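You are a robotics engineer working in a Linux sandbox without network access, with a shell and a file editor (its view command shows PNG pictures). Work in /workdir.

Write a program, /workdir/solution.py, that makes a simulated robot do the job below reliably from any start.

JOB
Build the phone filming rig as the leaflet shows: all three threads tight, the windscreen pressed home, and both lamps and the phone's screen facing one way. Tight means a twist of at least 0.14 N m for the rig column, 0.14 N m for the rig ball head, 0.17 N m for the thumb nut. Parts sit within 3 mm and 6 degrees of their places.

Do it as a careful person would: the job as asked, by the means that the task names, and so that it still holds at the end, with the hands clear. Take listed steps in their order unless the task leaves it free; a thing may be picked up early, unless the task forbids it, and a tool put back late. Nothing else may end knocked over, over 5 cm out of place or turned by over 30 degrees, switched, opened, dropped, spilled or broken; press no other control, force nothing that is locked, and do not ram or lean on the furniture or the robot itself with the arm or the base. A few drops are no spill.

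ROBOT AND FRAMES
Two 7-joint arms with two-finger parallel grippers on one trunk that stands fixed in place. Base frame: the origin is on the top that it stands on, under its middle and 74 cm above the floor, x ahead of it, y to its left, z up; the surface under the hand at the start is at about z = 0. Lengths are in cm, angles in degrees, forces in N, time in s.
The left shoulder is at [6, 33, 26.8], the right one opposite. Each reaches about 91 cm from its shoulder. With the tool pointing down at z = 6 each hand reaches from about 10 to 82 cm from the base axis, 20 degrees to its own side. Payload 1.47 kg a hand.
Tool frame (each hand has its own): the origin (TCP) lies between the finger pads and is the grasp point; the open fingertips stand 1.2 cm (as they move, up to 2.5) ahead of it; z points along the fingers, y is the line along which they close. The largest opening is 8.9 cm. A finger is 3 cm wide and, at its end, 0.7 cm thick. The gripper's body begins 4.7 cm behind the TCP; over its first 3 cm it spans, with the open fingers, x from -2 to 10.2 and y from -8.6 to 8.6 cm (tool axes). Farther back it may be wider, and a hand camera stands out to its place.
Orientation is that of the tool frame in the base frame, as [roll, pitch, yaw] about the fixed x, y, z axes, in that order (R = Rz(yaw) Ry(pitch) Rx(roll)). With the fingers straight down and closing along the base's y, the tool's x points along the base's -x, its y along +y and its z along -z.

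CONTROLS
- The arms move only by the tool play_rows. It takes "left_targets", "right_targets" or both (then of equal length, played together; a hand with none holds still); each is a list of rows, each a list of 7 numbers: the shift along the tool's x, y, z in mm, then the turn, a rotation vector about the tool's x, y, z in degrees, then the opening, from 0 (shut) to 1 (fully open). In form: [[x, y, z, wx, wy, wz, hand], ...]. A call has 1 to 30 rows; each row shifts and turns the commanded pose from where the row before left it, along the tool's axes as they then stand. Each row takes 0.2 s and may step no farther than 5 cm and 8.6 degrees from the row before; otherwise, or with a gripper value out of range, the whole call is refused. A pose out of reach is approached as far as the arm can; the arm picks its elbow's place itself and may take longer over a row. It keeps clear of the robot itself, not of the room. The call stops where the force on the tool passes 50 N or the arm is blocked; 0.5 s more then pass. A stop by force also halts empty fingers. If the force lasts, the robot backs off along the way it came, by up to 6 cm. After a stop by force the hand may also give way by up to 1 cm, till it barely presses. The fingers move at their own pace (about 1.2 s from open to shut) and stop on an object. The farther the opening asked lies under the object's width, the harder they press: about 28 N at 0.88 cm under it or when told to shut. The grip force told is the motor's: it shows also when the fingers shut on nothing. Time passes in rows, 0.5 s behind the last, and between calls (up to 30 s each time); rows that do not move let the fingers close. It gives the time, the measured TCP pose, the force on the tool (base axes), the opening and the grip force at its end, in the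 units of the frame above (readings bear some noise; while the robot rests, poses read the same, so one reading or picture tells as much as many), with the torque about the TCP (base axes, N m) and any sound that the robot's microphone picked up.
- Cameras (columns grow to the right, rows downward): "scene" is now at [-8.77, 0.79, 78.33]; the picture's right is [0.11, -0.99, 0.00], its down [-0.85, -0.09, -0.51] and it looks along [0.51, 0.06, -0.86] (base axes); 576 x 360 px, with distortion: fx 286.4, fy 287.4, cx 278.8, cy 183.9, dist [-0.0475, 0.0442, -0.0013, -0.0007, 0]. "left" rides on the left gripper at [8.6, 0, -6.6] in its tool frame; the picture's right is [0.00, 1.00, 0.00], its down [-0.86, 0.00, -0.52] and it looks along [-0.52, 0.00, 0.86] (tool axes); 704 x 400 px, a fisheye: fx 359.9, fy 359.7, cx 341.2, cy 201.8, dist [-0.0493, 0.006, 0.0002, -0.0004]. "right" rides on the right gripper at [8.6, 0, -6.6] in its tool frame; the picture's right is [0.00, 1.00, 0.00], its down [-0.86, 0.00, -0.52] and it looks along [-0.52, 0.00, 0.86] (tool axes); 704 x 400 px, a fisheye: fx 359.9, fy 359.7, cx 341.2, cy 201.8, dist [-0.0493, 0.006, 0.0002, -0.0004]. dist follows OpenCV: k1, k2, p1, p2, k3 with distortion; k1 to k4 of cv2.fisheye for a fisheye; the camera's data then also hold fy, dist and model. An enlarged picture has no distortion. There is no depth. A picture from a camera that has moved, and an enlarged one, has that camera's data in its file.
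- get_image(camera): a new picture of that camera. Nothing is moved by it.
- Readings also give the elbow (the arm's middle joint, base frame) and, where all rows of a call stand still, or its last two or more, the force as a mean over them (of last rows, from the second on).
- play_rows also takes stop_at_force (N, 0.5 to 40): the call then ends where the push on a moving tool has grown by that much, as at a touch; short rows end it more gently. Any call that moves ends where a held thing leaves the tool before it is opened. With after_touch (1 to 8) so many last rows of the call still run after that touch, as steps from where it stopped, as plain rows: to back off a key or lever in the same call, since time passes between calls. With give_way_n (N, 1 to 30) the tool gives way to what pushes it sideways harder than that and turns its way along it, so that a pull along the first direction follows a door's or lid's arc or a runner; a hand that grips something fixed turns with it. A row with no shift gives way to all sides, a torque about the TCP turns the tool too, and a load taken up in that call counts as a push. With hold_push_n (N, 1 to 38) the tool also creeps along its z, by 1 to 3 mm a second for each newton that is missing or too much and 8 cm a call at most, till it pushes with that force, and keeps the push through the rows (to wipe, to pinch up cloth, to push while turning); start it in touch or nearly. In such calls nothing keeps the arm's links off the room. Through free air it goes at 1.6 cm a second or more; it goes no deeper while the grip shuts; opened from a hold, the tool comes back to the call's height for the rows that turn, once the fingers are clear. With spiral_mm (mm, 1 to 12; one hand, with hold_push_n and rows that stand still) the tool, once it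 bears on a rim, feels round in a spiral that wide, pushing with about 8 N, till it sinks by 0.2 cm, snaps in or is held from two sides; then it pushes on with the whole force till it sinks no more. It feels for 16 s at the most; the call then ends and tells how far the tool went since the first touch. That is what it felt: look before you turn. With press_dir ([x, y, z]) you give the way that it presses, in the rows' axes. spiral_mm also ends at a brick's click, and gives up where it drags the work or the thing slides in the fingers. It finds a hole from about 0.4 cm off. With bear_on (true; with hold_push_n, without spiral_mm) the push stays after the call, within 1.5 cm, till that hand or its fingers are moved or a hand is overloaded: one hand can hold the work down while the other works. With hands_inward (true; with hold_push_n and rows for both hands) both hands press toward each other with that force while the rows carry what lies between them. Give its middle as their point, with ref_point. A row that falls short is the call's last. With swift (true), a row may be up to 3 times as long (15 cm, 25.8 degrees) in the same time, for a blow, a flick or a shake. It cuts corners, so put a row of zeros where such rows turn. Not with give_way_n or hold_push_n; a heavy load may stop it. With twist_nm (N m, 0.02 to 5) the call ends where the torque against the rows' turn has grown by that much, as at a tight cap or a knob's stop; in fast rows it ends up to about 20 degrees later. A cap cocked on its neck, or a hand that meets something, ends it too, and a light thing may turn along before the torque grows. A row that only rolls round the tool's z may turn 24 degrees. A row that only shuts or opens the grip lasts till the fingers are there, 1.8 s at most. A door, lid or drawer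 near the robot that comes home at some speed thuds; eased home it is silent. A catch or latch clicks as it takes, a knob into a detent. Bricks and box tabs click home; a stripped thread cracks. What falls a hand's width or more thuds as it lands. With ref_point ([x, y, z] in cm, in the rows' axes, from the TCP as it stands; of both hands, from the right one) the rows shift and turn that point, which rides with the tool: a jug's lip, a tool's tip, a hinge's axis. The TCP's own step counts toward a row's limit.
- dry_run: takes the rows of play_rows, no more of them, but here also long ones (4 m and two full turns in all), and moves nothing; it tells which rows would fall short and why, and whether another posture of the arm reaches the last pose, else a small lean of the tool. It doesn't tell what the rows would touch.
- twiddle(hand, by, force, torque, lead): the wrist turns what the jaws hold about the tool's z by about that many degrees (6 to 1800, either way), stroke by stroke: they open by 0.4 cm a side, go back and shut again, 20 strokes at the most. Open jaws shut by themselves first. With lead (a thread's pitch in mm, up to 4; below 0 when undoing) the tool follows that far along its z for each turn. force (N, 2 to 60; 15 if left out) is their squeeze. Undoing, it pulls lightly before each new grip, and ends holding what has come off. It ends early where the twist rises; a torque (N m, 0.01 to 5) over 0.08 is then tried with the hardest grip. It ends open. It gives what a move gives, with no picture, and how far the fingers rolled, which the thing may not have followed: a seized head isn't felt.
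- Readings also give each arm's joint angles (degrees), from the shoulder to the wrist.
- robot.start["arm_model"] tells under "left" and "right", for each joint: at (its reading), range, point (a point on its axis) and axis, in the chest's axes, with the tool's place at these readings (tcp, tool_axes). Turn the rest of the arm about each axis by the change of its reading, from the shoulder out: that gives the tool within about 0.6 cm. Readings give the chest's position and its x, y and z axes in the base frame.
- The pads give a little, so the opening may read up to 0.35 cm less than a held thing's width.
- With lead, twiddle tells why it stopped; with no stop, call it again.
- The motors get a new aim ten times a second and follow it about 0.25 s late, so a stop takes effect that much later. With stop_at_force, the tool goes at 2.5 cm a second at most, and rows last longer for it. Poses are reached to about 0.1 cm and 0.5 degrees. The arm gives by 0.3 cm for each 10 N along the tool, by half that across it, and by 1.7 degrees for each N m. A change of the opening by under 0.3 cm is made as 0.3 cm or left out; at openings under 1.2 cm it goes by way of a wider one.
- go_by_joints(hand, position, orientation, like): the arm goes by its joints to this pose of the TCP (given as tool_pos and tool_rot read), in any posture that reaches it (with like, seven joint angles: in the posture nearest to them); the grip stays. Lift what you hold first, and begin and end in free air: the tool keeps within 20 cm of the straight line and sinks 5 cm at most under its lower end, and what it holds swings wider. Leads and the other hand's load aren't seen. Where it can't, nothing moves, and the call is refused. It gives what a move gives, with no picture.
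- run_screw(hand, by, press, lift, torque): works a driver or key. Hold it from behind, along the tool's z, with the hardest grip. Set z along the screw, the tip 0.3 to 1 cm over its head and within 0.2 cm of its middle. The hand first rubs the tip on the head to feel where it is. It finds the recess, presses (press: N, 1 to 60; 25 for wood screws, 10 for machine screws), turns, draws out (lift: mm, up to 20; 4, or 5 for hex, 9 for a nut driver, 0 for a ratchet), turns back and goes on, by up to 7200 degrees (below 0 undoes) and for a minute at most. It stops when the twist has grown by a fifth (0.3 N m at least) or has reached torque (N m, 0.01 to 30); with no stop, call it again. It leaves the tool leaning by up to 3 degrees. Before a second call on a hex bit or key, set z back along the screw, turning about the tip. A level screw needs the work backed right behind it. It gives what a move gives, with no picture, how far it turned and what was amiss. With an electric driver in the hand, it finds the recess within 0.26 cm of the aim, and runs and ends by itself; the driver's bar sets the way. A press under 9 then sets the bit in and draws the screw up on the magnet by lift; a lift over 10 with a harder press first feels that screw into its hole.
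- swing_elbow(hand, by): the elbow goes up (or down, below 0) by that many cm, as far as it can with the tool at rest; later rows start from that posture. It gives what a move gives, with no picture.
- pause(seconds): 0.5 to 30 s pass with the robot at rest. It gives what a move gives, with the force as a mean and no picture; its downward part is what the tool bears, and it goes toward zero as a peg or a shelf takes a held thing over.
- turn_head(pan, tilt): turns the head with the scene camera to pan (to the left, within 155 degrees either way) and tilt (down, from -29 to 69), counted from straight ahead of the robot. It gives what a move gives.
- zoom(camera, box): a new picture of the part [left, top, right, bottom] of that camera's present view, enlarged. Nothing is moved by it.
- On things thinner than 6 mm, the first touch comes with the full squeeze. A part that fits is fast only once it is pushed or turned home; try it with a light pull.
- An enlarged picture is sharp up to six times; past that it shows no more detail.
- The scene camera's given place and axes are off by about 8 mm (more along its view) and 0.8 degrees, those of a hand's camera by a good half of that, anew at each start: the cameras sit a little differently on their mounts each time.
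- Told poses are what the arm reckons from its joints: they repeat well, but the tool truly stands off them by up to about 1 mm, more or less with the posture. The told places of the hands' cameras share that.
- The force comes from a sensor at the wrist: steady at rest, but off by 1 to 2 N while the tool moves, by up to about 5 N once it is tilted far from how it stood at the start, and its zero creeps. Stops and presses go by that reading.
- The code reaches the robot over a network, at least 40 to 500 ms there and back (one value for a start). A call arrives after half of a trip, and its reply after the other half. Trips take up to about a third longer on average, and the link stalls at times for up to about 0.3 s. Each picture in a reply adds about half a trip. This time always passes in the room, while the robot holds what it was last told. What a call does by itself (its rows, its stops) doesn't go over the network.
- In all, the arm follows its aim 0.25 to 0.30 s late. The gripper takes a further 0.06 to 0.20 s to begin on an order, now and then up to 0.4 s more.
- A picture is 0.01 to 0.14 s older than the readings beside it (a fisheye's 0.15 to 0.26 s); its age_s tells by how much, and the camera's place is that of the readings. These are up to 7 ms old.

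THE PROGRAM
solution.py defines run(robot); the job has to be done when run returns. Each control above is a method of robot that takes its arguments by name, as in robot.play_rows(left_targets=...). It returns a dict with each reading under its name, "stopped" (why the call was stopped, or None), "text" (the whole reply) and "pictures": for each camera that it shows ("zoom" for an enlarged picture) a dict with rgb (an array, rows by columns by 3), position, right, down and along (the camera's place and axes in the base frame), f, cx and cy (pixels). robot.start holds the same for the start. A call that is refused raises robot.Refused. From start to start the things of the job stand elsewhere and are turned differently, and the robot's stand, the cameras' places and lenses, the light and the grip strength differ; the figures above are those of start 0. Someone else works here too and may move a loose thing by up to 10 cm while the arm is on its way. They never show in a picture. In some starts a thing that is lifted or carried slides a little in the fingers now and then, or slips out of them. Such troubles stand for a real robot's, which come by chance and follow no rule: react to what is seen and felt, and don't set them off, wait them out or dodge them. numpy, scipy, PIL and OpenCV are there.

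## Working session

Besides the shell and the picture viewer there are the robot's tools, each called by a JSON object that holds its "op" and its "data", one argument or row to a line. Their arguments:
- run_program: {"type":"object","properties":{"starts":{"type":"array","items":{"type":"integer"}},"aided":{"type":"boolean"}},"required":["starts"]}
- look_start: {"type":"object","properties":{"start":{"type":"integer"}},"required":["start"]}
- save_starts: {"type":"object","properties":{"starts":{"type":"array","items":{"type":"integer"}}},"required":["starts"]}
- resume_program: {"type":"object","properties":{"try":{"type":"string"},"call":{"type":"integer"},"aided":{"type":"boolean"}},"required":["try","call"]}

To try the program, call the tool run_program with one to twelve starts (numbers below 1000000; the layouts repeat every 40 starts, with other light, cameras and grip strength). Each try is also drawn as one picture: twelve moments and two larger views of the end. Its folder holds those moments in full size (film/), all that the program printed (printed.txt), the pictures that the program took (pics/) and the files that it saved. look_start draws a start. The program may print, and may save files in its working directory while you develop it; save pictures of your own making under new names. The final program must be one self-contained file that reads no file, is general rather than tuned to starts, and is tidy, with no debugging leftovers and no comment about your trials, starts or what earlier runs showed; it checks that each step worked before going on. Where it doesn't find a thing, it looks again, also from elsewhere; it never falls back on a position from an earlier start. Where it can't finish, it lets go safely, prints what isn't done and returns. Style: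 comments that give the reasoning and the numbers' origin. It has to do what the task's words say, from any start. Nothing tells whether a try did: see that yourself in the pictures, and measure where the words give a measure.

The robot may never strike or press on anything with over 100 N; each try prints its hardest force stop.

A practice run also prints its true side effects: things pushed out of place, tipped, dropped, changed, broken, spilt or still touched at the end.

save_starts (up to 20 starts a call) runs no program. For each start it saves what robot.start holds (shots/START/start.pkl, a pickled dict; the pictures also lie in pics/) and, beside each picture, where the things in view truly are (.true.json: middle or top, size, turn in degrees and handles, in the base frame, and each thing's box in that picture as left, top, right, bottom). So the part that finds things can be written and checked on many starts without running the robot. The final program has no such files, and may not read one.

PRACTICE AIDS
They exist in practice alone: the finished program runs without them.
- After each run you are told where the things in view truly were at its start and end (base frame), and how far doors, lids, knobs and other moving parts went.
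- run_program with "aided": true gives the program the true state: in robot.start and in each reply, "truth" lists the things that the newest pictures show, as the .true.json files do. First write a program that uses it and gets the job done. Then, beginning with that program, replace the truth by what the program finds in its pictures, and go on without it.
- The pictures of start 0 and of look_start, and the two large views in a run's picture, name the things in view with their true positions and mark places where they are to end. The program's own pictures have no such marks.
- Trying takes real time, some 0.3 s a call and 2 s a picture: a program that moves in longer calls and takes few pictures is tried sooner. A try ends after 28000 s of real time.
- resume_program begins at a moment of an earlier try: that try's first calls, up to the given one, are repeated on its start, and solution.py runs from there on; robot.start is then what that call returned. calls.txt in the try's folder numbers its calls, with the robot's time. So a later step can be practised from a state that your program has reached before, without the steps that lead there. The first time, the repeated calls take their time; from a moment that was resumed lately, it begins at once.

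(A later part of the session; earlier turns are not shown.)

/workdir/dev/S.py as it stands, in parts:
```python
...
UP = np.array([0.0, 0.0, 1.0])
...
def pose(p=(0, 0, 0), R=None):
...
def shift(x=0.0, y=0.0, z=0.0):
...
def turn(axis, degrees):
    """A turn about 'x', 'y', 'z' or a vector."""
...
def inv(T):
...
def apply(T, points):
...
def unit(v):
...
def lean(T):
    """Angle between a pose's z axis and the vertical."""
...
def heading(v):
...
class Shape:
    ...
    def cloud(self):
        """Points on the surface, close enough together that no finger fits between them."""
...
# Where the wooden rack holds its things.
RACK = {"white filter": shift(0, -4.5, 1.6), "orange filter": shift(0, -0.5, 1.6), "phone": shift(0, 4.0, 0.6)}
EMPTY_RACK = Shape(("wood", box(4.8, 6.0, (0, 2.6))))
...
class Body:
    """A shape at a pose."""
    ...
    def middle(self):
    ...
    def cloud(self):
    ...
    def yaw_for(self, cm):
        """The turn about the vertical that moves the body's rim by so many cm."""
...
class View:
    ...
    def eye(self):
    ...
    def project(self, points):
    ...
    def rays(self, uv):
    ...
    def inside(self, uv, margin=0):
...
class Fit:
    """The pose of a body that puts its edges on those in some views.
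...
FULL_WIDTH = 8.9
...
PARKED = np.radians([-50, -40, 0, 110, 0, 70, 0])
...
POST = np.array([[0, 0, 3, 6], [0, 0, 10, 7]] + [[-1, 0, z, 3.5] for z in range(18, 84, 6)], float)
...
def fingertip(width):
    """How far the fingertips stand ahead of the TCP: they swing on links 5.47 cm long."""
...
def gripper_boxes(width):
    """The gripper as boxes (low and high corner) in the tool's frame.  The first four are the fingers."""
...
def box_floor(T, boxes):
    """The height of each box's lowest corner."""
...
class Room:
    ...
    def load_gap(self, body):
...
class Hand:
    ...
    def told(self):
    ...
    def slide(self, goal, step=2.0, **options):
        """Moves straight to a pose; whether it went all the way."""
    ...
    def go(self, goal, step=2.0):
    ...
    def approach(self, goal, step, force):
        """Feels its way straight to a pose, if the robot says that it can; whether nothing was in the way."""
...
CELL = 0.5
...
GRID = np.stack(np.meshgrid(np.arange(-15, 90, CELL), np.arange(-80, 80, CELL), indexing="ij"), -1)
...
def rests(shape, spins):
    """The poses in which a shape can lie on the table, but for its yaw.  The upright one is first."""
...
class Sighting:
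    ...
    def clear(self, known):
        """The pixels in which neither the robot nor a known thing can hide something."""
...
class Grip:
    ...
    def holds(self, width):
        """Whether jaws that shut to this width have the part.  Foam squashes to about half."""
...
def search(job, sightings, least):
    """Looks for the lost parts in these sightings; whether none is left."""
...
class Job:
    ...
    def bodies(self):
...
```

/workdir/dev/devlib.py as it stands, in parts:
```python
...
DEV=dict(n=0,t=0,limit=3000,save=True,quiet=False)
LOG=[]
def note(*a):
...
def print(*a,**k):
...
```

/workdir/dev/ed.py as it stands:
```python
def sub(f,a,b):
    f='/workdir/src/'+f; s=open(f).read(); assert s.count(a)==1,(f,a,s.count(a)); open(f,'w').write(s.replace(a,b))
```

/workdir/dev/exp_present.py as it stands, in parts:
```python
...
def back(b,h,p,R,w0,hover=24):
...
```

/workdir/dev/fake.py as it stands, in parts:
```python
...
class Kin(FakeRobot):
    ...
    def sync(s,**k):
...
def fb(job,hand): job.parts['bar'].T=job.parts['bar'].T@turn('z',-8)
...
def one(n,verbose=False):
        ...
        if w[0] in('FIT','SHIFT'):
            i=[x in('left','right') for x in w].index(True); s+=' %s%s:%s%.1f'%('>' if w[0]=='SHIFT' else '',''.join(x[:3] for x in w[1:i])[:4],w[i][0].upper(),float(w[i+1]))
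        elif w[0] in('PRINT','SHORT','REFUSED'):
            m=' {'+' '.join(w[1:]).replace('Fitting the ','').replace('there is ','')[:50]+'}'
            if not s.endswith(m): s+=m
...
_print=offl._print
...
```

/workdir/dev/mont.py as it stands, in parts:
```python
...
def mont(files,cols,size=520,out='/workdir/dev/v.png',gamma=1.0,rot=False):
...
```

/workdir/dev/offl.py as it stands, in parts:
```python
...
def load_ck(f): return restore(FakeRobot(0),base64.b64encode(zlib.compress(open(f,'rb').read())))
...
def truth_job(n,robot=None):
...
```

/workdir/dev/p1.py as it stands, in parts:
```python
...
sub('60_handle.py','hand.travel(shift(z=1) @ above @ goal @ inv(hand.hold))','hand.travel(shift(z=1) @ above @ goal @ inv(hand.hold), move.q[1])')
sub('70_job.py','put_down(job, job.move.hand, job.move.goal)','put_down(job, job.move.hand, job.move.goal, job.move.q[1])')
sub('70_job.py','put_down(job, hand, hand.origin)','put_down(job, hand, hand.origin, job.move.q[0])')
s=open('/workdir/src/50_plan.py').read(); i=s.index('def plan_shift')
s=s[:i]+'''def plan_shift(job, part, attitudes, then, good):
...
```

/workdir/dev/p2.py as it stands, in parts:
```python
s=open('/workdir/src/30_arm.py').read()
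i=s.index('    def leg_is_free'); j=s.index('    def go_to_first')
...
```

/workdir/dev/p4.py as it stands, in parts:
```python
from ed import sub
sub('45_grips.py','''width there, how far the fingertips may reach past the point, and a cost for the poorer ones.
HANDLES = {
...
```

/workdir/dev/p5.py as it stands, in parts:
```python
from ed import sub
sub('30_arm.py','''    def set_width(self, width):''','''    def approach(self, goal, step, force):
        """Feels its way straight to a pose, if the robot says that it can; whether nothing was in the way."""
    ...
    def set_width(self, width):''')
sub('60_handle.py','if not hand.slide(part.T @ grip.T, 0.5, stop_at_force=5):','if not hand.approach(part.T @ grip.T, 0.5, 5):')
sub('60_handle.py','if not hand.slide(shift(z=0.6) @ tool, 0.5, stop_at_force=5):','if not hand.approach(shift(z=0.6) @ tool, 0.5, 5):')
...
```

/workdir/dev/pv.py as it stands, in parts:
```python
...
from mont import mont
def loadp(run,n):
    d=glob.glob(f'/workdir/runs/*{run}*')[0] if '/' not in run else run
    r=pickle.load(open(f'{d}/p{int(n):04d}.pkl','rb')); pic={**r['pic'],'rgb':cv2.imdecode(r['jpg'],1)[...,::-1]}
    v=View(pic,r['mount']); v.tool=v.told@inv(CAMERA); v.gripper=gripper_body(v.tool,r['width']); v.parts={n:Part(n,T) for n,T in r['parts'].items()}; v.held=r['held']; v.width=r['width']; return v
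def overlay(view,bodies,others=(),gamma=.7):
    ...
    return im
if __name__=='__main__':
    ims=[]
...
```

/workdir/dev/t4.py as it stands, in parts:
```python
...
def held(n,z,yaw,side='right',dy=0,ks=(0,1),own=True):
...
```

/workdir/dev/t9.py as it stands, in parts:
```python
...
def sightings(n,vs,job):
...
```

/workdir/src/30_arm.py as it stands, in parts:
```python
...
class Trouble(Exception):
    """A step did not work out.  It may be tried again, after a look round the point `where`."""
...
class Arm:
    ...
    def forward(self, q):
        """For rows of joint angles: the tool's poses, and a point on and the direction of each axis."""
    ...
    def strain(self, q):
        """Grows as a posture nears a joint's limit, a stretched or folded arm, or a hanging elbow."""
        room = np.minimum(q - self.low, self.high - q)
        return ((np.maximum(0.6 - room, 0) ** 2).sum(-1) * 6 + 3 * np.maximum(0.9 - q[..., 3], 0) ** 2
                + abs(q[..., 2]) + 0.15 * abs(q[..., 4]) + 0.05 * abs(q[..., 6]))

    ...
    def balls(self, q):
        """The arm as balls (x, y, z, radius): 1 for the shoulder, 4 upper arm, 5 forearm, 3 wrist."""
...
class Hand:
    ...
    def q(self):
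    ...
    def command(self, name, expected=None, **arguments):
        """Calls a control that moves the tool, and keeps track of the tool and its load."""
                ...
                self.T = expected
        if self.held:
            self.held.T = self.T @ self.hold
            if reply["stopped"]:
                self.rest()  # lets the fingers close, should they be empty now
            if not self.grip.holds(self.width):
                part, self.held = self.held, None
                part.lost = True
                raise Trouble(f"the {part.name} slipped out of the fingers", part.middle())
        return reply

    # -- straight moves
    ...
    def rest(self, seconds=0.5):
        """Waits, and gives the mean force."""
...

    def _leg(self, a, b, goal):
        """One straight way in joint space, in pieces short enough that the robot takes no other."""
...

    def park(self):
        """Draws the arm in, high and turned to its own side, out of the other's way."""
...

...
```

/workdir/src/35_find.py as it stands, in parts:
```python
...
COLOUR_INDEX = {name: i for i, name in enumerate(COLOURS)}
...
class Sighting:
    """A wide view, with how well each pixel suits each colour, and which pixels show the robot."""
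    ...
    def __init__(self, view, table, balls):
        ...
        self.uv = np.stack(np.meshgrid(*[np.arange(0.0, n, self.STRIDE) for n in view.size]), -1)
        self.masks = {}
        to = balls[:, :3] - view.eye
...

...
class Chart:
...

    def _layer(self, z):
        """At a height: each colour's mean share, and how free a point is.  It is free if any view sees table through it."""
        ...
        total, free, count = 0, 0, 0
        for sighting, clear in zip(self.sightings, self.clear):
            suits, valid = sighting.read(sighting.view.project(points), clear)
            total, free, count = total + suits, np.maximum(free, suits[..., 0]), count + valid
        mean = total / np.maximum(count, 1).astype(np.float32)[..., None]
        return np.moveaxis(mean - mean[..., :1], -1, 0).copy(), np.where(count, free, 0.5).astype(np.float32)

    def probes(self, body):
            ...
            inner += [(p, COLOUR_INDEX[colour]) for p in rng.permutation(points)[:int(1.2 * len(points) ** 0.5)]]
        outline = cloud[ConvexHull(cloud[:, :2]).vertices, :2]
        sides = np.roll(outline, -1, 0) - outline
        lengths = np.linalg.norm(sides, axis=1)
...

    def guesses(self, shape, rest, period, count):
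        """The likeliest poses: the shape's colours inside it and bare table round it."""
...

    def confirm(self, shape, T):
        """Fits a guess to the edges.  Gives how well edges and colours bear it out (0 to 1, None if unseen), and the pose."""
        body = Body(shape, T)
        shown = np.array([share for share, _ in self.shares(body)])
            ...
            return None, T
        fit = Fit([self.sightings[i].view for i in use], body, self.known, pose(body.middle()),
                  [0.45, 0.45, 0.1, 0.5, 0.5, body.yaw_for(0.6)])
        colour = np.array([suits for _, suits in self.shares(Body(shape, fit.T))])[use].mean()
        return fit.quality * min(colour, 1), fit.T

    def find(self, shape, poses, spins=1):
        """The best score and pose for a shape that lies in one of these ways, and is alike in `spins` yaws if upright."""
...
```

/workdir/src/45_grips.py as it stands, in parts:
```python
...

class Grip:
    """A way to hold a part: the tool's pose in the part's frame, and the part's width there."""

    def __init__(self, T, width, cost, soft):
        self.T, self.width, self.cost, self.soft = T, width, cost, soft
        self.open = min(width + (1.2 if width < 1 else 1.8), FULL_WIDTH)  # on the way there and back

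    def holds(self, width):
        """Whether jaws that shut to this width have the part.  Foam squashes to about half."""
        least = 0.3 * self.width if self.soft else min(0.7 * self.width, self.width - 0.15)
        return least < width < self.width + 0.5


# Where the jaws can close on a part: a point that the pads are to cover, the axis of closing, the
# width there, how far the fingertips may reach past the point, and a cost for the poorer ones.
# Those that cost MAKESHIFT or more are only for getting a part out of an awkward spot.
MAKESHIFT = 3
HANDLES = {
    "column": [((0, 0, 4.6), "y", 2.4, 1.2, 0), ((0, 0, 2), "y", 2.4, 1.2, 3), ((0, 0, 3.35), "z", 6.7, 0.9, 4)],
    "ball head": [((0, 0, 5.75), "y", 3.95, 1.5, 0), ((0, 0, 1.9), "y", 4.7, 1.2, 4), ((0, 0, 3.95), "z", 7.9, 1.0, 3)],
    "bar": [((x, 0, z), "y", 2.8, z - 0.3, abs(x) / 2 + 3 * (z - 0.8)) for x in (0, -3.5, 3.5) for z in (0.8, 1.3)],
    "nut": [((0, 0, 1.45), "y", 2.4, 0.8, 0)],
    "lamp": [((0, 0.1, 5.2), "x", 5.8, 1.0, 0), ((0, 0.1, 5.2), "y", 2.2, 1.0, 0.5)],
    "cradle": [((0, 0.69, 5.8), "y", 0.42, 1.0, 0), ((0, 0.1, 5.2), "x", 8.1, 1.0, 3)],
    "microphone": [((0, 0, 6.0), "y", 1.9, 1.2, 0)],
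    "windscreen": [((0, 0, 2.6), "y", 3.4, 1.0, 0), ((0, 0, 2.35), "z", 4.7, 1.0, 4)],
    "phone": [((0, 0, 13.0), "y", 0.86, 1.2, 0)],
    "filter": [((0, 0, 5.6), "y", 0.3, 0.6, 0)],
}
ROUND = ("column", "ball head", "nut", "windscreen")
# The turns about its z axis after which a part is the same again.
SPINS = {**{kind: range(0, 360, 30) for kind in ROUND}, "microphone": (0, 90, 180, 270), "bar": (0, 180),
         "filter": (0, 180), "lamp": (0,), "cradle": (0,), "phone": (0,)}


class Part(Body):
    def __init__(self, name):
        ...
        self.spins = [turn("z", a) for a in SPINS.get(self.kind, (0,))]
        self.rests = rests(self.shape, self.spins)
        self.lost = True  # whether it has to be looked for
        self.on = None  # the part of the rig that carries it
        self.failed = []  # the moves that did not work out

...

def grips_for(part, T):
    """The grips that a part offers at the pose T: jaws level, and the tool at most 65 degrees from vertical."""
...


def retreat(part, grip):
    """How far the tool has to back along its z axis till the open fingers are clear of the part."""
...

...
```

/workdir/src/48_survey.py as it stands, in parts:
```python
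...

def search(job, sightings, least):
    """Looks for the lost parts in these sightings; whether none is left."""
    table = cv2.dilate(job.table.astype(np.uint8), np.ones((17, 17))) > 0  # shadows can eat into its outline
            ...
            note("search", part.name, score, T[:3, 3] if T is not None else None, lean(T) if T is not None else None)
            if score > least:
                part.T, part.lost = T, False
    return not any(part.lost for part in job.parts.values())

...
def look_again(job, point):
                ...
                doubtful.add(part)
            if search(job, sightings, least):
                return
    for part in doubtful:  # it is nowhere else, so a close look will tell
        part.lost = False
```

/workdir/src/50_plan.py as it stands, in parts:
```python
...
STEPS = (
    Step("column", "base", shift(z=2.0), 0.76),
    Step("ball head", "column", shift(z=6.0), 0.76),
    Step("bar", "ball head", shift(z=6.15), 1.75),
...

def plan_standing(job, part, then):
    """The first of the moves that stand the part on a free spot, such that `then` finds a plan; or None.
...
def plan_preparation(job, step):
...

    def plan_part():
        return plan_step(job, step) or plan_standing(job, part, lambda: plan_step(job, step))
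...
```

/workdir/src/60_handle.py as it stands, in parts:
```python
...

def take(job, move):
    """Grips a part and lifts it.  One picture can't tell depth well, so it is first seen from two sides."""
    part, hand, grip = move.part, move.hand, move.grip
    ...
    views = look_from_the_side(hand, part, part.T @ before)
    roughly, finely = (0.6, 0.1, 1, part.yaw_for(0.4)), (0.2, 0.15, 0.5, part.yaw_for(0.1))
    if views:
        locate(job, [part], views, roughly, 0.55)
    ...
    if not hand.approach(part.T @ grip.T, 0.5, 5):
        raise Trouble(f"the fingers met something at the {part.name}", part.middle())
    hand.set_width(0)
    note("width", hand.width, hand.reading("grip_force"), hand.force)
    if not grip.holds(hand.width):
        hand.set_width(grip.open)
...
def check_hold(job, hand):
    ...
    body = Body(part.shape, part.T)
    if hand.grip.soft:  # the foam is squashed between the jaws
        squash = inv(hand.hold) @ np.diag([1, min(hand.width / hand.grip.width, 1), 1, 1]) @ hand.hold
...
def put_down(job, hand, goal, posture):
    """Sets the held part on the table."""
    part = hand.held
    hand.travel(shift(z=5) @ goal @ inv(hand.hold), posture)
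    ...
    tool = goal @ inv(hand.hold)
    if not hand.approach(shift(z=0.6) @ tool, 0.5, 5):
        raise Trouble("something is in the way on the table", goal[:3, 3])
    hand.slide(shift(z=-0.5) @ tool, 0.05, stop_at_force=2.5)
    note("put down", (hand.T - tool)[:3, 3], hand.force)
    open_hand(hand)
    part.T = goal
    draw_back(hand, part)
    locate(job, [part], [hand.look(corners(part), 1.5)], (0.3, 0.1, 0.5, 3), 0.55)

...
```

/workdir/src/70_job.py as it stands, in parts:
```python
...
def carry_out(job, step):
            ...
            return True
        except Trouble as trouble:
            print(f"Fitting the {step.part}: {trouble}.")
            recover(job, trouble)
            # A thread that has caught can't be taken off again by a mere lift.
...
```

```bash
cd /workdir/dev && python3 - <<'E'
from ed import sub
# --- arm
sub('30_arm.py','''        """Grows as a posture nears a joint's limit, a stretched or folded arm, or a hanging elbow."""
        room = np.minimum(q - self.low, self.high - q)
        return ((np.maximum(0.6 - room, 0) ** 2).sum(-1) * 6 + 3 * np.maximum(0.9 - q[..., 3], 0) ** 2
                + abs(q[..., 2]) + 0.15 * abs(q[..., 4]) + 0.05 * abs(q[..., 6]))''','''        """Grows as a posture nears a joint's limit, a stretched arm, a hanging elbow or a wrist that is bent back."""
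        room = np.minimum(q - self.low, self.high - q)
        return ((np.maximum(0.6 - room, 0) ** 2).sum(-1) * 6 + 3 * np.maximum(0.9 - q[..., 3], 0) ** 2
                + abs(q[..., 2]) + 0.15 * abs(q[..., 4]) + np.maximum(0.25 - q[..., 5], 0) + 0.05 * abs(q[..., 6]))''')
s=open('/workdir/src/30_arm.py').read()
a=s.index('    def _leg(self'); b=s.index('    def park(self)')
s=s[:a]+'''    def _leg(self, a, b, goal=None):
        """One straight way in joint space, in pieces short enough that the robot takes no other; whether it went.

        Where the wrist is nearly straight, the robot refuses long pieces of a way that it goes in short ones.
        """
        length = abs((b - a) / [1.2, 1.2, 1.2, 1.4, 1.4, 1.4, 7]).max()
        if length < 1:
            T = self.arm.forward(b[None])[0][0] if goal is None else goal
            try:
                reply = self.command("go_by_joints", hand=self.side, position=(T[:3, 3] - self.bias).tolist(),
                                     orientation=Rotation.from_matrix(T[:3, :3]).as_euler("xyz", degrees=True).tolist(),
                                     like=np.degrees(b).tolist())
            except self.job.robot.Refused:
                if length < 0.1:
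                    return False
            else:
                if reply["stopped"]:
                    raise Trouble("the arm was stopped on its way")
                return True
        return self._leg(a, (a + b) / 2) and self._leg((a + b) / 2, b, goal)

'''+s[b:]
open('/workdir/src/30_arm.py','w').write(s)
sub('30_arm.py','''        if self.held:
            self.held.T = self.T @ self.hold
            if reply["stopped"]:
                self.rest()  # lets the fingers close, should they be empty now
            if not self.grip.holds(self.width):
                part, self.held = self.held, None
                part.lost = True
                raise Trouble(f"the {part.name} slipped out of the fingers", part.middle())
        return reply
''','''        part = self.held
        if part:
            part.T = self.T @ self.hold
            if reply["stopped"]:
                self.rest(1.5 if "left the tool" in reply["stopped"] else 0.5)  # empty fingers need 1.2 s to shut
            if not part.lost and not self.grip.holds(self.width):
                part.lost = True
                if self.width < 0.15:  # else it still hangs in them, in some other way
                    self.held = None
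                raise Trouble(f"the {part.name} slipped", part.middle())
        return reply
''')
# --- finding
s=open('/workdir/src/35_find.py').read()
a=s.index('        self.masks = {}'); b=s.index('    def _layer(self')
s=s[:a]+'''        self.casts = {}
        to = balls[:, :3] - view.eye
        along = view.rays(self.uv) @ to.T
        self.robot = (((to ** 2).sum(1) - np.maximum(along, 0) ** 2 < balls[:, 3] ** 2).any(-1)
                      | np.isfinite(self.cast(view.gripper)[0]))

    def cast(self, body):
        """A body's depth and colour at each pixel."""
        key = id(body.shape), body.T.tobytes()
        if key not in self.casts:
            depth, _, piece = (a.reshape(self.uv.shape[:2]) for a in self.view.cast(self.uv.reshape(-1, 2), [body]))
            self.casts[key] = depth, np.array([COLOUR_INDEX.get(c, 0) for c in body.shape.colours], np.uint8)[piece]
        return self.casts[key]

    def backdrop(self, known):
        """For each pixel: how far off a new thing would show in it, and the colour that it has if there is none.

        Only the table, wood and black plastic are plain enough for that, and not at their outlines.
        """
        depth, colour = np.where(self.robot, 0, np.inf), np.zeros(self.robot.shape, np.uint8)
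        for d, c in map(self.cast, known):
            depth, colour = np.minimum(d, depth), np.where(d < depth, c, colour)
        around = np.ones((3, 3), np.uint8)
        plain = (np.isin(colour, [COLOUR_INDEX[c] for c in ("table", "wood", "black")])
                 & (cv2.erode(colour, around) == cv2.dilate(colour, around)))
        return np.where(plain, cv2.erode(depth, around), 0), colour

    def read(self, points, backdrop):
        """The colours' shares at these points, the backdrop's in the table's stead; and which points are in sight."""
        uv = self.view.project(points)
        u, v = np.moveaxis(uv.clip(0, self.view.size - 1).round().astype(int), -1, 0)
        depth, colour = (a[v // self.STRIDE, u // self.STRIDE] for a in backdrop)
        valid = self.view.inside(uv) & (np.linalg.norm(points - self.view.eye, axis=-1) < depth + 0.5)
        suits = self.suits[v, u]
        suits[..., 0] = self.suits[v, u, colour]
        return suits * (valid[..., None] / np.float32(255)), valid


class Chart:
    """What some sightings show beside the known things.  `table` marks the grid points on the table."""

    HEIGHT = 17  # up to the bar on the rig; what is higher adds nothing

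    def __init__(self, sightings, known, table=True):
        self.sightings, self.known, self.table = sightings, known, table
        self.backdrops = [s.backdrop(known) for s in sightings]
        self.layer = functools.cache(self._layer)

'''+s[b:]
open('/workdir/src/35_find.py','w').write(s)
sub('35_find.py','''        for sighting, clear in zip(self.sightings, self.clear):
            suits, valid = sighting.read(sighting.view.project(points), clear)
''','''        for sighting, backdrop in zip(self.sightings, self.backdrops):
            suits, valid = sighting.read(points, backdrop)
''')
sub('35_find.py','''        outline = cloud[ConvexHull(cloud[:, :2]).vertices, :2]
''','''        outline = apply(body.T, body.shape.all_corners)[:, :2]
        outline = outline[ConvexHull(outline).vertices]
''')
sub('35_find.py','''        for sighting, clear in zip(self.sightings, self.clear):
            uv = sighting.view.project(cloud + 0.12 * (body.middle() - cloud))
            suits, valid = sighting.read(uv, clear)
            _, which, piece = sighting.view.cast(uv, [body])
''','''        inner = cloud + 0.12 * (body.middle() - cloud)
        for sighting, backdrop in zip(self.sightings, self.backdrops):
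            suits, valid = sighting.read(inner, backdrop)
            _, which, piece = sighting.view.cast(sighting.view.project(inner), [body])
''')
E
cd /workdir && cat >> dev/pv.py <<'E'
E
sed -i "s/v.parts={n:Part(n,T) for n,T in r\['parts'\].items()}/v.parts={n:mkpart(n,T) for n,T in r['parts'].items()}; v.side=r['side']; v.q=r['q']/" dev/pv.py && sed -i "s/^def loadp/def mkpart(n,T):\n    p=Part(n); p.T=T; p.lost=False; return p\ndef loadp/" dev/pv.py && export OMP_NUM_THREADS=1 OPENBLAS_NUM_THREADS=1 && (python3 dev/sv.py 0 4 > /tmp/a.txt 2>&1 & python3 dev/sv.py 4 8 > /tmp/b.txt 2>&1; wait; cat /tmp/a.txt /tmp/b.txt | cut -c1-260); ls runs/024_start62/p08[89]* runs/024_start62/p09*
```

```text
81 True 0.5 True False 18s 0.80 0.98 0.84 0.72 0.99 0.78 0.94 0.98 0.53 0.99 0.86 0.90 0.79 0.97 0.90
    bas 0.1/0 col 0.2/0 bal 0.1/0 bar 0.1/0 nut 0.1/0 lam 0.1/0 cra 0.0/0 mic 0.2/0 lamp 2 LOST win 0.1/0 whi 0.1/0 pho 0.1/0 ora 0.1/0 0.1/0 0.1/0 1.1/1
82 True 0.0 True True 15s 0.82 1.04 0.78 0.76 0.98 0.77 0.92 0.92 0.92 0.99 0.82 0.86 0.70 0.99 0.86
    bas 0.1/0 col 0.5/0 bal 0.1/0 bar 0.1/0 nut 0.1/0 lam 0.1/0 cra 0.1/0 mic 0.1/0 lam 0.1/0 win 0.0/0 whi 0.1/0 pho 0.1/0 ora 0.1/0 0.1/1 0.1/0 5.5/1
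84 True 0.7 True True 16s 0.77 1.03 0.71 0.77 0.97 0.82 0.94 0.96 0.94 0.98 0.86 0.89 0.89 0.95 0.89
    bas 0.1/0 col 0.1/0 bal 0.1/0 bar 0.1/0 nut 0.1/0 lam 0.1/0 cra 0.1/0 mic 0.1/-1 lam 0.1/0 win 0.2/1 whi 0.1/0 pho 0.1/0 ora 0.1/0 0.2/1 0.1/0 6.8/2
90 True 1.1 True True 15s 0.76 0.95 0.72 0.76 0.95 0.80 0.89 1.00 0.94 0.99 0.83 0.82 0.81 0.98 0.84
    bas 0.1/0 col 0.1/0 bal 0.2/0 bar 0.1/0 nut 0.1/0 lam 0.1/-1 cra 0.1/0 mic 0.1/3 lam 0.1/0 win 0.1/0 whi 0.1/0 pho 0.1/0 ora 0.1/0 0.3/1 0.1/0 4.2/5
95 True 1.4 True True 15s 0.90 0.98 0.70 0.82 1.00 0.87 0.94 0.98 0.87 0.99 0.91 0.85 0.79 1.00 0.91
    bas 0.2/0 col 0.2/0 bal 0.1/0 bar 0.2/0 nut 0.2/0 lam 0.2/0 cra 0.1/0 mic 0.1/0 lam 0.1/0 win 0.1/0 whi 0.2/0 pho 0.2/0 ora 0.2/0 0.3/0 0.2/0 5.6/2
101 True 0.6 True True 15s 0.80 1.00 0.75 0.70 0.91 0.75 0.95 0.99 0.97 1.00 0.86 0.87 0.88 0.99 0.84
    bas 0.1/0 col 0.2/0 bal 0.1/0 bar 0.2/0 nut 0.1/0 lam 0.0/0 cra 0.1/0 mic 0.1/-2 lam 0.1/0 win 0.0/0 whi 0.0/0 pho 0.1/0 ora 0.0/0 0.3/0 0.0/0 1.8/2
104 True 0.5 True True 15s 0.88 0.96 0.75 0.63 0.99 0.82 0.94 0.90 0.91 1.00 0.87 0.93 0.90 1.00 0.86
    bas 0.1/0 col 0.1/0 bal 0.2/0 bar 0.0/0 nut 0.1/0 lam 0.2/0 cra 0.1/0 mic 0.1/0 lam 0.1/0 win 0.1/0 whi 0.1/0 pho 0.1/0 ora 0.1/0 0.2/0 0.1/0 9.6/0
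110 True 0.7 True True 15s 0.77 0.91 0.78 0.82 0.96 0.83 0.94 0.94 0.96 1.00 0.86 0.84 0.87 0.96 0.91
    bas 0.2/0 col 0.1/0 bal 0.2/0 bar 0.2/0 nut 0.2/0 lam 0.2/0 cra 0.2/0 mic 0.2/-1 lam 0.2/0 win 0.2/0 whi 0.1/0 pho 0.1/0 ora 0.1/0 0.5/0 0.1/0 1.8/0
runs/024_start62/p0881.pkl
runs/024_start62/p0887.pkl
runs/024_start62/p0894.pkl
runs/024_start62/p0897.pkl
runs/024_start62/p0900.pkl
```

```bash
cd /workdir && python3 dev/pv.py 024_start62 3 520 894 897 900
```

```text
(no output)
```

View /workdir/dev/v.png

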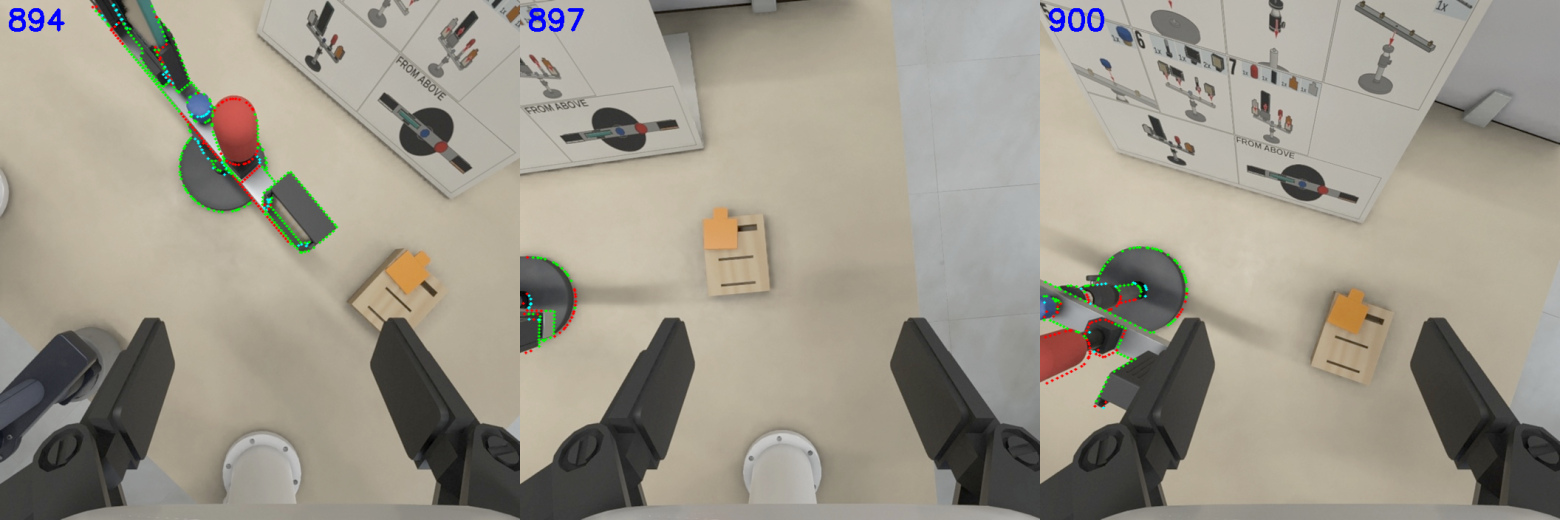

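```bash
cd /workdir/dev && python3 - <<'E'
from ed import sub
sub('35_find.py','''    def confirm(self, shape, T):
        """Fits a guess to the edges.  Gives how well edges and colours bear it out (0 to 1, None if unseen), and the pose."""
''','''    def confirm(self, shape, T, askew=False):
        """Fits a guess to the edges.  Gives how well edges and colours bear it out (0 to 1, None if unseen), and the pose."""
''')
sub('35_find.py','''        fit = Fit([self.sightings[i].view for i in use], body, self.known, pose(body.middle()),
                  [0.45, 0.45, 0.1, 0.5, 0.5, body.yaw_for(0.6)])
''','''        sigma = [0.3, 0.3, 0.5, 7, 7, 7] if askew else [0.45, 0.45, 0.1, 0.5, 0.5, body.yaw_for(0.6)]
        fit = Fit([self.sightings[i].view for i in use], body, self.known, pose(body.middle()), sigma)
''')
s=open('/workdir/src/35_find.py').read()
s+='''
    def tumble(self, shape, point):
        """The pose near a point in which the shape's silhouettes cover the most of its colours; by a random search."""
        rng, hull = np.random.default_rng(0), ConvexHull(shape.all_corners)
        faces = shape.all_corners[hull.simplices] - shape.middle
        areas = np.linalg.norm(np.cross(faces[:, 1] - faces[:, 0], faces[:, 2] - faces[:, 0]), axis=1)
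        k = np.searchsorted(areas.cumsum() / areas.sum(), (np.arange(200) + 0.5) / 200)
        points, normals = (rng.dirichlet([1, 1, 1], len(k))[..., None] * faces[k]).sum(1), hull.equations[k, :3]
        colours = [COLOUR_INDEX[c] for c in set(shape.colours)]
        middles, turns = point + rng.normal(0, 1.5, (600, 3)), Rotation.random(600, random_state=0)
        for step in np.geomspace(0.3 * shape.radius, 0.08, 22):
            R, cover = turns.as_matrix().transpose(0, 2, 1), 0
            world = middles[:, None] + points @ R
            for sighting, backdrop in zip(self.sightings, self.backdrops):
                suits = sighting.read(world, backdrop)[0]
                facing = abs((normals @ R * unit(middles - sighting.view.eye)[:, None]).sum(-1))
                cover += ((2 * suits[..., colours].max(-1) - 1 + (suits.max(-1) == 0)) * facing * (world[..., 2] > -0.3)).sum(1)
            best = np.argsort(-cover)[np.arange(600) % 100]
            spread = step * (np.arange(600) >= 100)[:, None]  # the best hundred stay as they are
            middles = middles[best] + spread * rng.normal(0, 0.6, (600, 3))
            turns = Rotation.from_rotvec(spread * rng.normal(0, 1.5 / shape.radius, (600, 3))) * turns[best]
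        return pose(middles[0], turns[0].as_matrix()) @ shift(*-shape.middle)

    def find_askew(self, shape, poses):
        """The best score and pose for a shape that may have fallen onto other things, or lean on them."""
        spots = []
        for _, T in sorted((g for rest in poses for g in self.guesses(shape, rest, 360, 2)), key=lambda g: -g[0]):
            if all(np.linalg.norm(apply(T, shape.middle) - spot) > 5 for spot in spots):
                spots.append(apply(T, shape.middle))
        found = [(0.0, None)]
        for spot in spots[:2]:
            T = self.tumble(shape, spot) @ shift(*shape.middle)
            for flip in (np.eye(4), turn("x", 180), turn("y", 180), turn("z", 180)):  # silhouettes hardly tell these apart
                found.append(self.confirm(shape, T @ flip @ shift(*-shape.middle), askew=True))
        return max(found, key=lambda f: f[0] or 0)
'''
open('/workdir/src/35_find.py','w').write(s)
E
cat > t30.py <<'E'
from pv import *
def sights(run,ns,ck):
    job=load_ck(ck); S=[]
    for n in ns:
        v=loadp(run,n); h=job.hands[v.side=='right']
        S.append(Sighting(v,h.table_colour,np.concatenate([POST]+[b for g,q in zip(job.hands,v.q) for b in (g.arm.foot,g.arm.balls(q)[:10])])))
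    for k,p in job.parts.items():
        p.lost=k not in v.parts
        if not p.lost: p.T=v.parts[k].T
    return job,S
if __name__=='__main__':
    job,S=sights('024_start62',(894,897,900),'/workdir/runs/024_start62/ck_orangefilter.pkl')
    p=job.parts['orange filter']; ch=Chart(S,job.bodies(),job.table)
    t=time.time(); sc,T=ch.find(p.shape,p.rests,2); print(sc,apply(T,p.shape.middle),lean(T),time.time()-t)
    t=time.time(); sc,T=ch.find_askew(p.shape,p.rests); print(sc,apply(T,p.shape.middle),T[2,:3],time.time()-t)
    p.T=T; mont([overlay(s.view,[p],job.bodies()) for s in S],3,700)
E
cd /workdir; export OMP_NUM_THREADS=1 OPENBLAS_NUM_THREADS=1; python3 dev/t30.py
```

```text
0.67951477 [ 44.78098696 -28.27327876   3.20573785] 0.019970004972055512 0.5517051219940186
0.9706464 [ 45.87928626 -26.91859727   2.9046691 ] [ 0.01888493  0.99863499 -0.04869813] 1.890225887298584
```

```bash
cd /workdir/dev && python3 - <<'E'
from ed import sub
s=open('/workdir/src/45_grips.py').read()
a=s.index('class Grip:'); b=s.index('ROUND = (')
s=s[:a]+'''class Grip:
    """A way to hold a part: the tool's pose in the part's frame, and the part's width there, or its range."""

    def __init__(self, T, width, cost, by_edges=False):
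        self.T, self.cost, self.by_edges = T, cost, by_edges
        self.least, self.width = np.min(width), np.max(width)
        self.open = min(self.width + (1.2 if self.width < 1 else 1.8), FULL_WIDTH)  # on the way there and back

    def holds(self, width):
        """Whether jaws that shut to this width have the part.  The pads give by up to 0.35 cm."""
        return self.least - min(0.45, self.least / 2) < width < self.width + 0.5


# Where the jaws can close on a part: a point that the pads are to cover, the axis of closing, the
# width there, how far the fingertips may reach past the point, and a cost for the poorer ones.
# Those that cost MAKESHIFT or more are only for getting a part out of an awkward spot.
# The foam squashes to about half, and the ball head's knob may or may not come between the jaws.
MAKESHIFT = 3
HANDLES = {
    "column": [((0, 0, 4.6), "y", 2.4, 1.2, 0), ((0, 0, 2), "y", 2.4, 1.2, 3), ((0, 0, 3.35), "z", 6.7, 0.9, 4)],
    "ball head": [((0, 0, 5.75), "y", 3.95, 1.5, 0), ((0, 0, 1.9), "y", (3.5, 4.7), 1.2, 4), ((0, 0, 3.08), "z", 6.15, -0.5, 3)],
    "bar": [((x, 0, z), "y", 2.8, z - 0.3, abs(x) / 2 + 3 * (z - 0.8)) for x in (0, -3.5, 3.5) for z in (0.8, 1.3)],
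    "nut": [((0, 0, 1.45), "y", 2.4, 0.8, 0)],
    "lamp": [((0, 0.1, 5.2), "x", 5.8, 1.0, 0), ((0, 0.1, 5.2), "y", 2.2, 1.0, 0.5)],
    "cradle": [((0, 0.69, 5.8), "y", 0.42, 1.0, 0), ((0, 0.1, 5.2), "x", 8.1, 1.0, 3)],
    "microphone": [((0, 0, 6.0), "y", 1.9, 1.2, 0)],
    "windscreen": [((0, 0, 2.6), "y", (1.5, 3.4), 1.0, 0), ((0, 0, 2.35), "z", (2, 4.7), 1.0, 4)],
    "phone": [((0, 0, 13.0), "y", 0.86, 1.2, 0)],
    "filter": [((0, 0, 5.6), "y", 0.3, 0.6, 0)],
}
# A flat part that has fallen is taken by its side edges, with the pads' lowest corners: at which
# height of the part, its width there, and the tool's tilts.  An upright tool would cover more than a filter's tab.
EDGES = {"phone": [(8.5, 7.2, (0, 25, 35, 45, 55))], "filter": [(5.9, 2.2, (25, 35, 45, 55)), (2.6, 5.1, (0, 25))]}
'''+s[b:]
a=s.index('def grips_for('); b=s.index('def retreat(')
s=s[:a]+'''def from_above(point, closing):
    """The tool at a point with this line of closing, and pointing down as well as it then can."""
    down = unit(closing * closing[2] - UP)
    return pose(point, np.column_stack([np.cross(closing, down), closing, down]))


def grips_for(part, T):
    """The grips that a part offers at the pose T: jaws about level, and the tool at most 65 degrees from vertical."""
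    grips = []
    spins = part.spins
    if part.kind in ROUND and abs(T[2, 2]) < 0.97:
        spins = [turn("z", heading(T[2, :2]))]  # it lies or leans: the one spin that makes its y axis level
    for (point, axis, width, depth, cost), spin in itertools.product(HANDLES[part.kind], spins):
        for sign in (1, -1) if len(spins) == 1 else (1,):
            closing, widest = sign * (T @ spin)[:3, "xyz".index(axis)], np.max(width)
            for tilt in (0, -25, 25, -35, 35, -45, 45, -55, 55, -65, 65) if abs(closing[2]) < 0.6 else ():
                tool = from_above(apply(T @ spin, point), closing) @ turn("y", tilt) @ shift(z=depth - fingertip(widest))
                # The fingers stay 1.5 mm off the table, as long as enough of the pads still covers the point.
                back = max(0.15 - box_floor(tool, gripper_boxes(widest)[:2]).min(), 0) / -tool[2, 2]
                if back < max(depth, 0) + 0.1:
                    grips.append(Grip(inv(T) @ tool @ shift(z=-back), width, cost + 4 * closing[2] ** 2))
    for z, width, tilts in EDGES.get(part.kind, ()) if lean(T) > 20 and abs(T[2, 0]) < 0.6 else ():
        for sign, tilt in itertools.product((1, -1), sorted({*tilts, *(-t for t in tilts)})):
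            tool = from_above(apply(T, (0, 0, z)) + 0.1 * UP, sign * T[:3, 0]) @ turn("y", tilt)
            grips.append(Grip(inv(T) @ tool @ shift(1.5 * np.sign(tilt), 0, -fingertip(width)), width, MAKESHIFT, True))
    return grips


'''+s[b:]
open('/workdir/src/45_grips.py','w').write(s)
sub('45_grips.py','''        self.rests = rests(self.shape, self.spins)
        self.lost = True  # whether it has to be looked for
''','''        self.rests = [T for T in rests(self.shape, self.spins) if self.kind not in EDGES or abs(T[2, 1]) > 0.9]
        self.lost = True  # whether it has to be looked for
        self.askew = False  # whether it was found on top of something, or leaning on it
''')
sub('48_survey.py','''def search(job, sightings, least):
''','''def search(job, sightings, least, fallen=False):
''')
sub('48_survey.py','''            if score > least:
                part.T, part.lost = T, False
''','''            if fallen and score < 0.85:  # with more freedom any fit gets a little better
                loose, askew = chart.find_askew(part.shape, part.rests)
                note("askew", loose, askew)
                part.askew = loose > score + 0.1
                score, T = (loose, askew) if part.askew else (score, T)
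            if score > least:
                part.T, part.lost = T, False
''')
sub('48_survey.py','''            if search(job, sightings, least):
                return
    for part in doubtful''','''            if search(job, sightings, least, fallen=True):
                return
    for part in doubtful''')
s=open('/workdir/src/50_plan.py').read()
a=s.index('def plan_standing('); b=s.index('    def plan_part():')
s=s[:a]+'''def plan_laying(job, part, then):
    """A move that lays the part on a free spot with its top toward a shoulder, such that `then` finds a plan; or None."""
    spins = [turn("z", a) for a in range(0, 360, 3)] if part.kind in ROUND and lean(part.T) < 160 else part.spins
    rest = max((T @ spin for T in part.rests if abs(T[2, 2]) < 0.7 for spin in spins), key=lambda T: T[2, :3] @ part.T[2, :3])
    rest = turn("z", -heading(rest[:3, 2])) @ shift(*-apply(rest, part.shape.middle)[:2]) @ rest

    def lying(spot):
        return [spot @ turn("z", heading(hand.arm.shoulder - spot[:3, 3]) + a) @ rest
                for hand in job.hands for a in (0, 30, -30)]

    return plan_shift(job, part, lying, then, 4)


def plan_standing(job, part, then):
    """The first of the moves that stand the part on a free spot, such that `then` finds a plan; or None.

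    A lying part is stood up with a tool that leans 45 degrees one way and then the other.  That is
    easy only if its top points at the shoulder, so it may first have to be laid down that way round.
    """
    def stand():
        return plan_shift(job, part, lambda spot: [spot @ turn("z", a) for a in range(0, 360, 30)], then, 3.5)

    direct = stand()
    if lean(part.T) < 45 or direct and direct.cost < 4:
        return direct
    laid = plan_laying(job, part, stand)
    return laid if laid and (not direct or laid.cost + 1 < direct.cost) else direct


def plan_preparation(job, step):
    """The next move that is needed before the step's part can be fitted from straight above, or None.

    A part that lies, or that the rig will overhang, is stood on a free spot.  If a neighbour leaves
    no room for the fingers, that one is moved first.  A flat part can't stand, and goes in with a leaning tool.
    """
    part = job.parts[step.part]
    if part.lost or plan_step(job, step):
        return None
    if part.kind in EDGES:
        leaning = functools.partial(plan_step, job, step, upright_tool=False)
        return None if lean(part.T) < 20 or leaning() else plan_laying(job, part, leaning)

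'''+s[b:]
open('/workdir/src/50_plan.py','w').write(s)
sub('60_handle.py','''    roughly, finely = (0.6, 0.1, 1, part.yaw_for(0.4)), (0.2, 0.15, 0.5, part.yaw_for(0.1))
''','''    doubt = 4 if part.askew else 1  # the table tells a part's height and lean better than a picture does
    roughly, finely = (0.6, 0.1 * doubt, doubt, part.yaw_for(0.4)), (0.2, 0.15, 0.5 * doubt, part.yaw_for(0.1))
''')
sub('60_handle.py','''        raise Trouble(f"the fingers met something at the {part.name}", part.middle())
''','''        raise Trouble(f"the fingers met something at the {part.name}", part.middle())
    if grip.by_edges:
        feel_for_support(hand, grip)
''')
sub('60_handle.py','''def take(job, move):
''','''def feel_for_support(hand, grip):
    """Sets the fingertips so that, once shut, they end half a mm over what a flat part lies on."""
    advance = (fingertip(grip.width) - fingertip(grip.open)) * -hand.T[2, 2]
    hand.slide(shift(z=-advance - 0.8) @ hand.T, 0.04, stop_at_force=3)
    note("support", box_floor(hand.T, gripper_boxes(grip.open)[:2]), hand.rest())
    hand.go(shift(z=advance + 0.05) @ hand.T, 0.2)


def take(job, move):
''')
sub('60_handle.py','''    if hand.grip.soft:  # the foam''','''    if part.kind == "windscreen":  # the foam''')
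sub('60_handle.py','''    """Sets the held part on the table."""
''','''    """Sets the held part on the table, or back where it was."""
''')
sub('60_handle.py','''    if not hand.approach(shift(z=0.6) @ tool, 0.5, 5):
        raise Trouble("something is in the way on the table", goal[:3, 3])
    hand.slide(shift(z=-0.5) @ tool, 0.05, stop_at_force=2.5)
''','''    if hand.approach(shift(z=0.6) @ tool, 0.5, 5):
        hand.slide(shift(z=-0.5) @ tool, 0.05, stop_at_force=2.5)
    elif goal is not hand.origin:
        raise Trouble("something is in the way on the table", goal[:3, 3])
''')
sub('60_handle.py','''    part.T = goal
    draw_back(hand, part)
    locate(''','''    part.T, part.askew = goal, part.askew and goal is hand.origin
    draw_back(hand, part)
    locate(''')
sub('70_job.py','''    except Trouble as trouble:
        print(f"Stopped: {trouble}.")
''','''    except Exception as error:  # whatever it is, the hands still have to be freed
        print(f"Stopped: {error}.")
        note(__import__("traceback").format_exc())
''')
E
cat > t31.py <<'E'
"""t31.py layout part... : fake drops in each rest pose"""
from fake import *
def drop(n,name,k,seed,verbose=False):
    DEV['quiet']=not verbose; DEV['n']=0; LOG.clear(); r=Kin(n); job=r.job=truth_job(n,r); t=time.time()
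    for h in job.hands: r.q[h.side]=PARKED.copy()
    job.readings=r.sync()
    for h in job.hands: h.T=h.told()
    choose_bar_yaw(job); step=[s for s in STEPS if s.part==name][0]
    for s in STEPS[:STEPS.index(step)]:
        p=job.parts[s.part]; p.T=place_of(job,s); p.on=job.parts[s.on]; job.done.append(s.part)
        if s.part=='nut': fb(job,None)
    p=job.parts[name]; rng=np.random.default_rng(seed+n); room=job.hands[0].room(without=[p],planning=True)
    if k>=len(p.rests): return
    for i in range(500):
        T=shift(*(p.T[:2,3]+rng.normal(0,7,2)))@turn('z',rng.uniform(0,360))@p.rests[k]
        if room.load_gap(Body(p.shape,T))>.3 and job.table[tuple(((T[:2,3]-GRID[0,0])/CELL).astype(int))]: break
    p.T=T; ok=carry_out(job,step); s=''
    for l in LOG:
        w=l.split('] ',1)[1].split()
        if w[0] in('FIT','SHIFT'):
            i=[x in('left','right') for x in w].index(True); s+=' %s%s:%s%.1f'%('>' if w[0]=='SHIFT' else '',''.join(x[:3] for x in w[1:i])[:4],w[i][0].upper(),float(w[i+1]))
        elif w[0] in('PRINT','SHORT','REFUSED'):
            m=' {'+' '.join(w[1:]).replace('Fitting the ','').replace('there is ','')[:60]+'}'
            if not s.endswith(m): s+=m
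    m=job.move
    offl._print(n,name,'up',p.rests[k][2,:3].round(1),T[:2,3].round(),'OK' if ok else 'FAIL','%.0fs'%(time.time()-t),s,np.degrees(m.q[1]).round() if m else '',flush=True)
def ffs(hand,grip): pass
offl.feel_for_support=ffs; offl.ATTEMPTS=2
if __name__=='__main__':
    for n in sys.argv[1].split(','):
        for name in sys.argv[2:]:
            for k in range(6): drop(int(n),name,k,k)
E
cd /workdir; export OMP_NUM_THREADS=1 OPENBLAS_NUM_THREADS=1; (python3 dev/t31.py 0,1,2,3,4 "white filter" phone "orange filter" > /tmp/a.txt 2>&1 & python3 dev/t31.py 0,1 "lamp 1" cradle microphone nut windscreen > /tmp/b.txt 2>&1; wait; cat /tmp/a.txt /tmp/b.txt | cut -c1-220)
```

```text
Still running in the background as job /tmp/bash_jobs.1000/f7e1d2e07434 (pid 6157).
```

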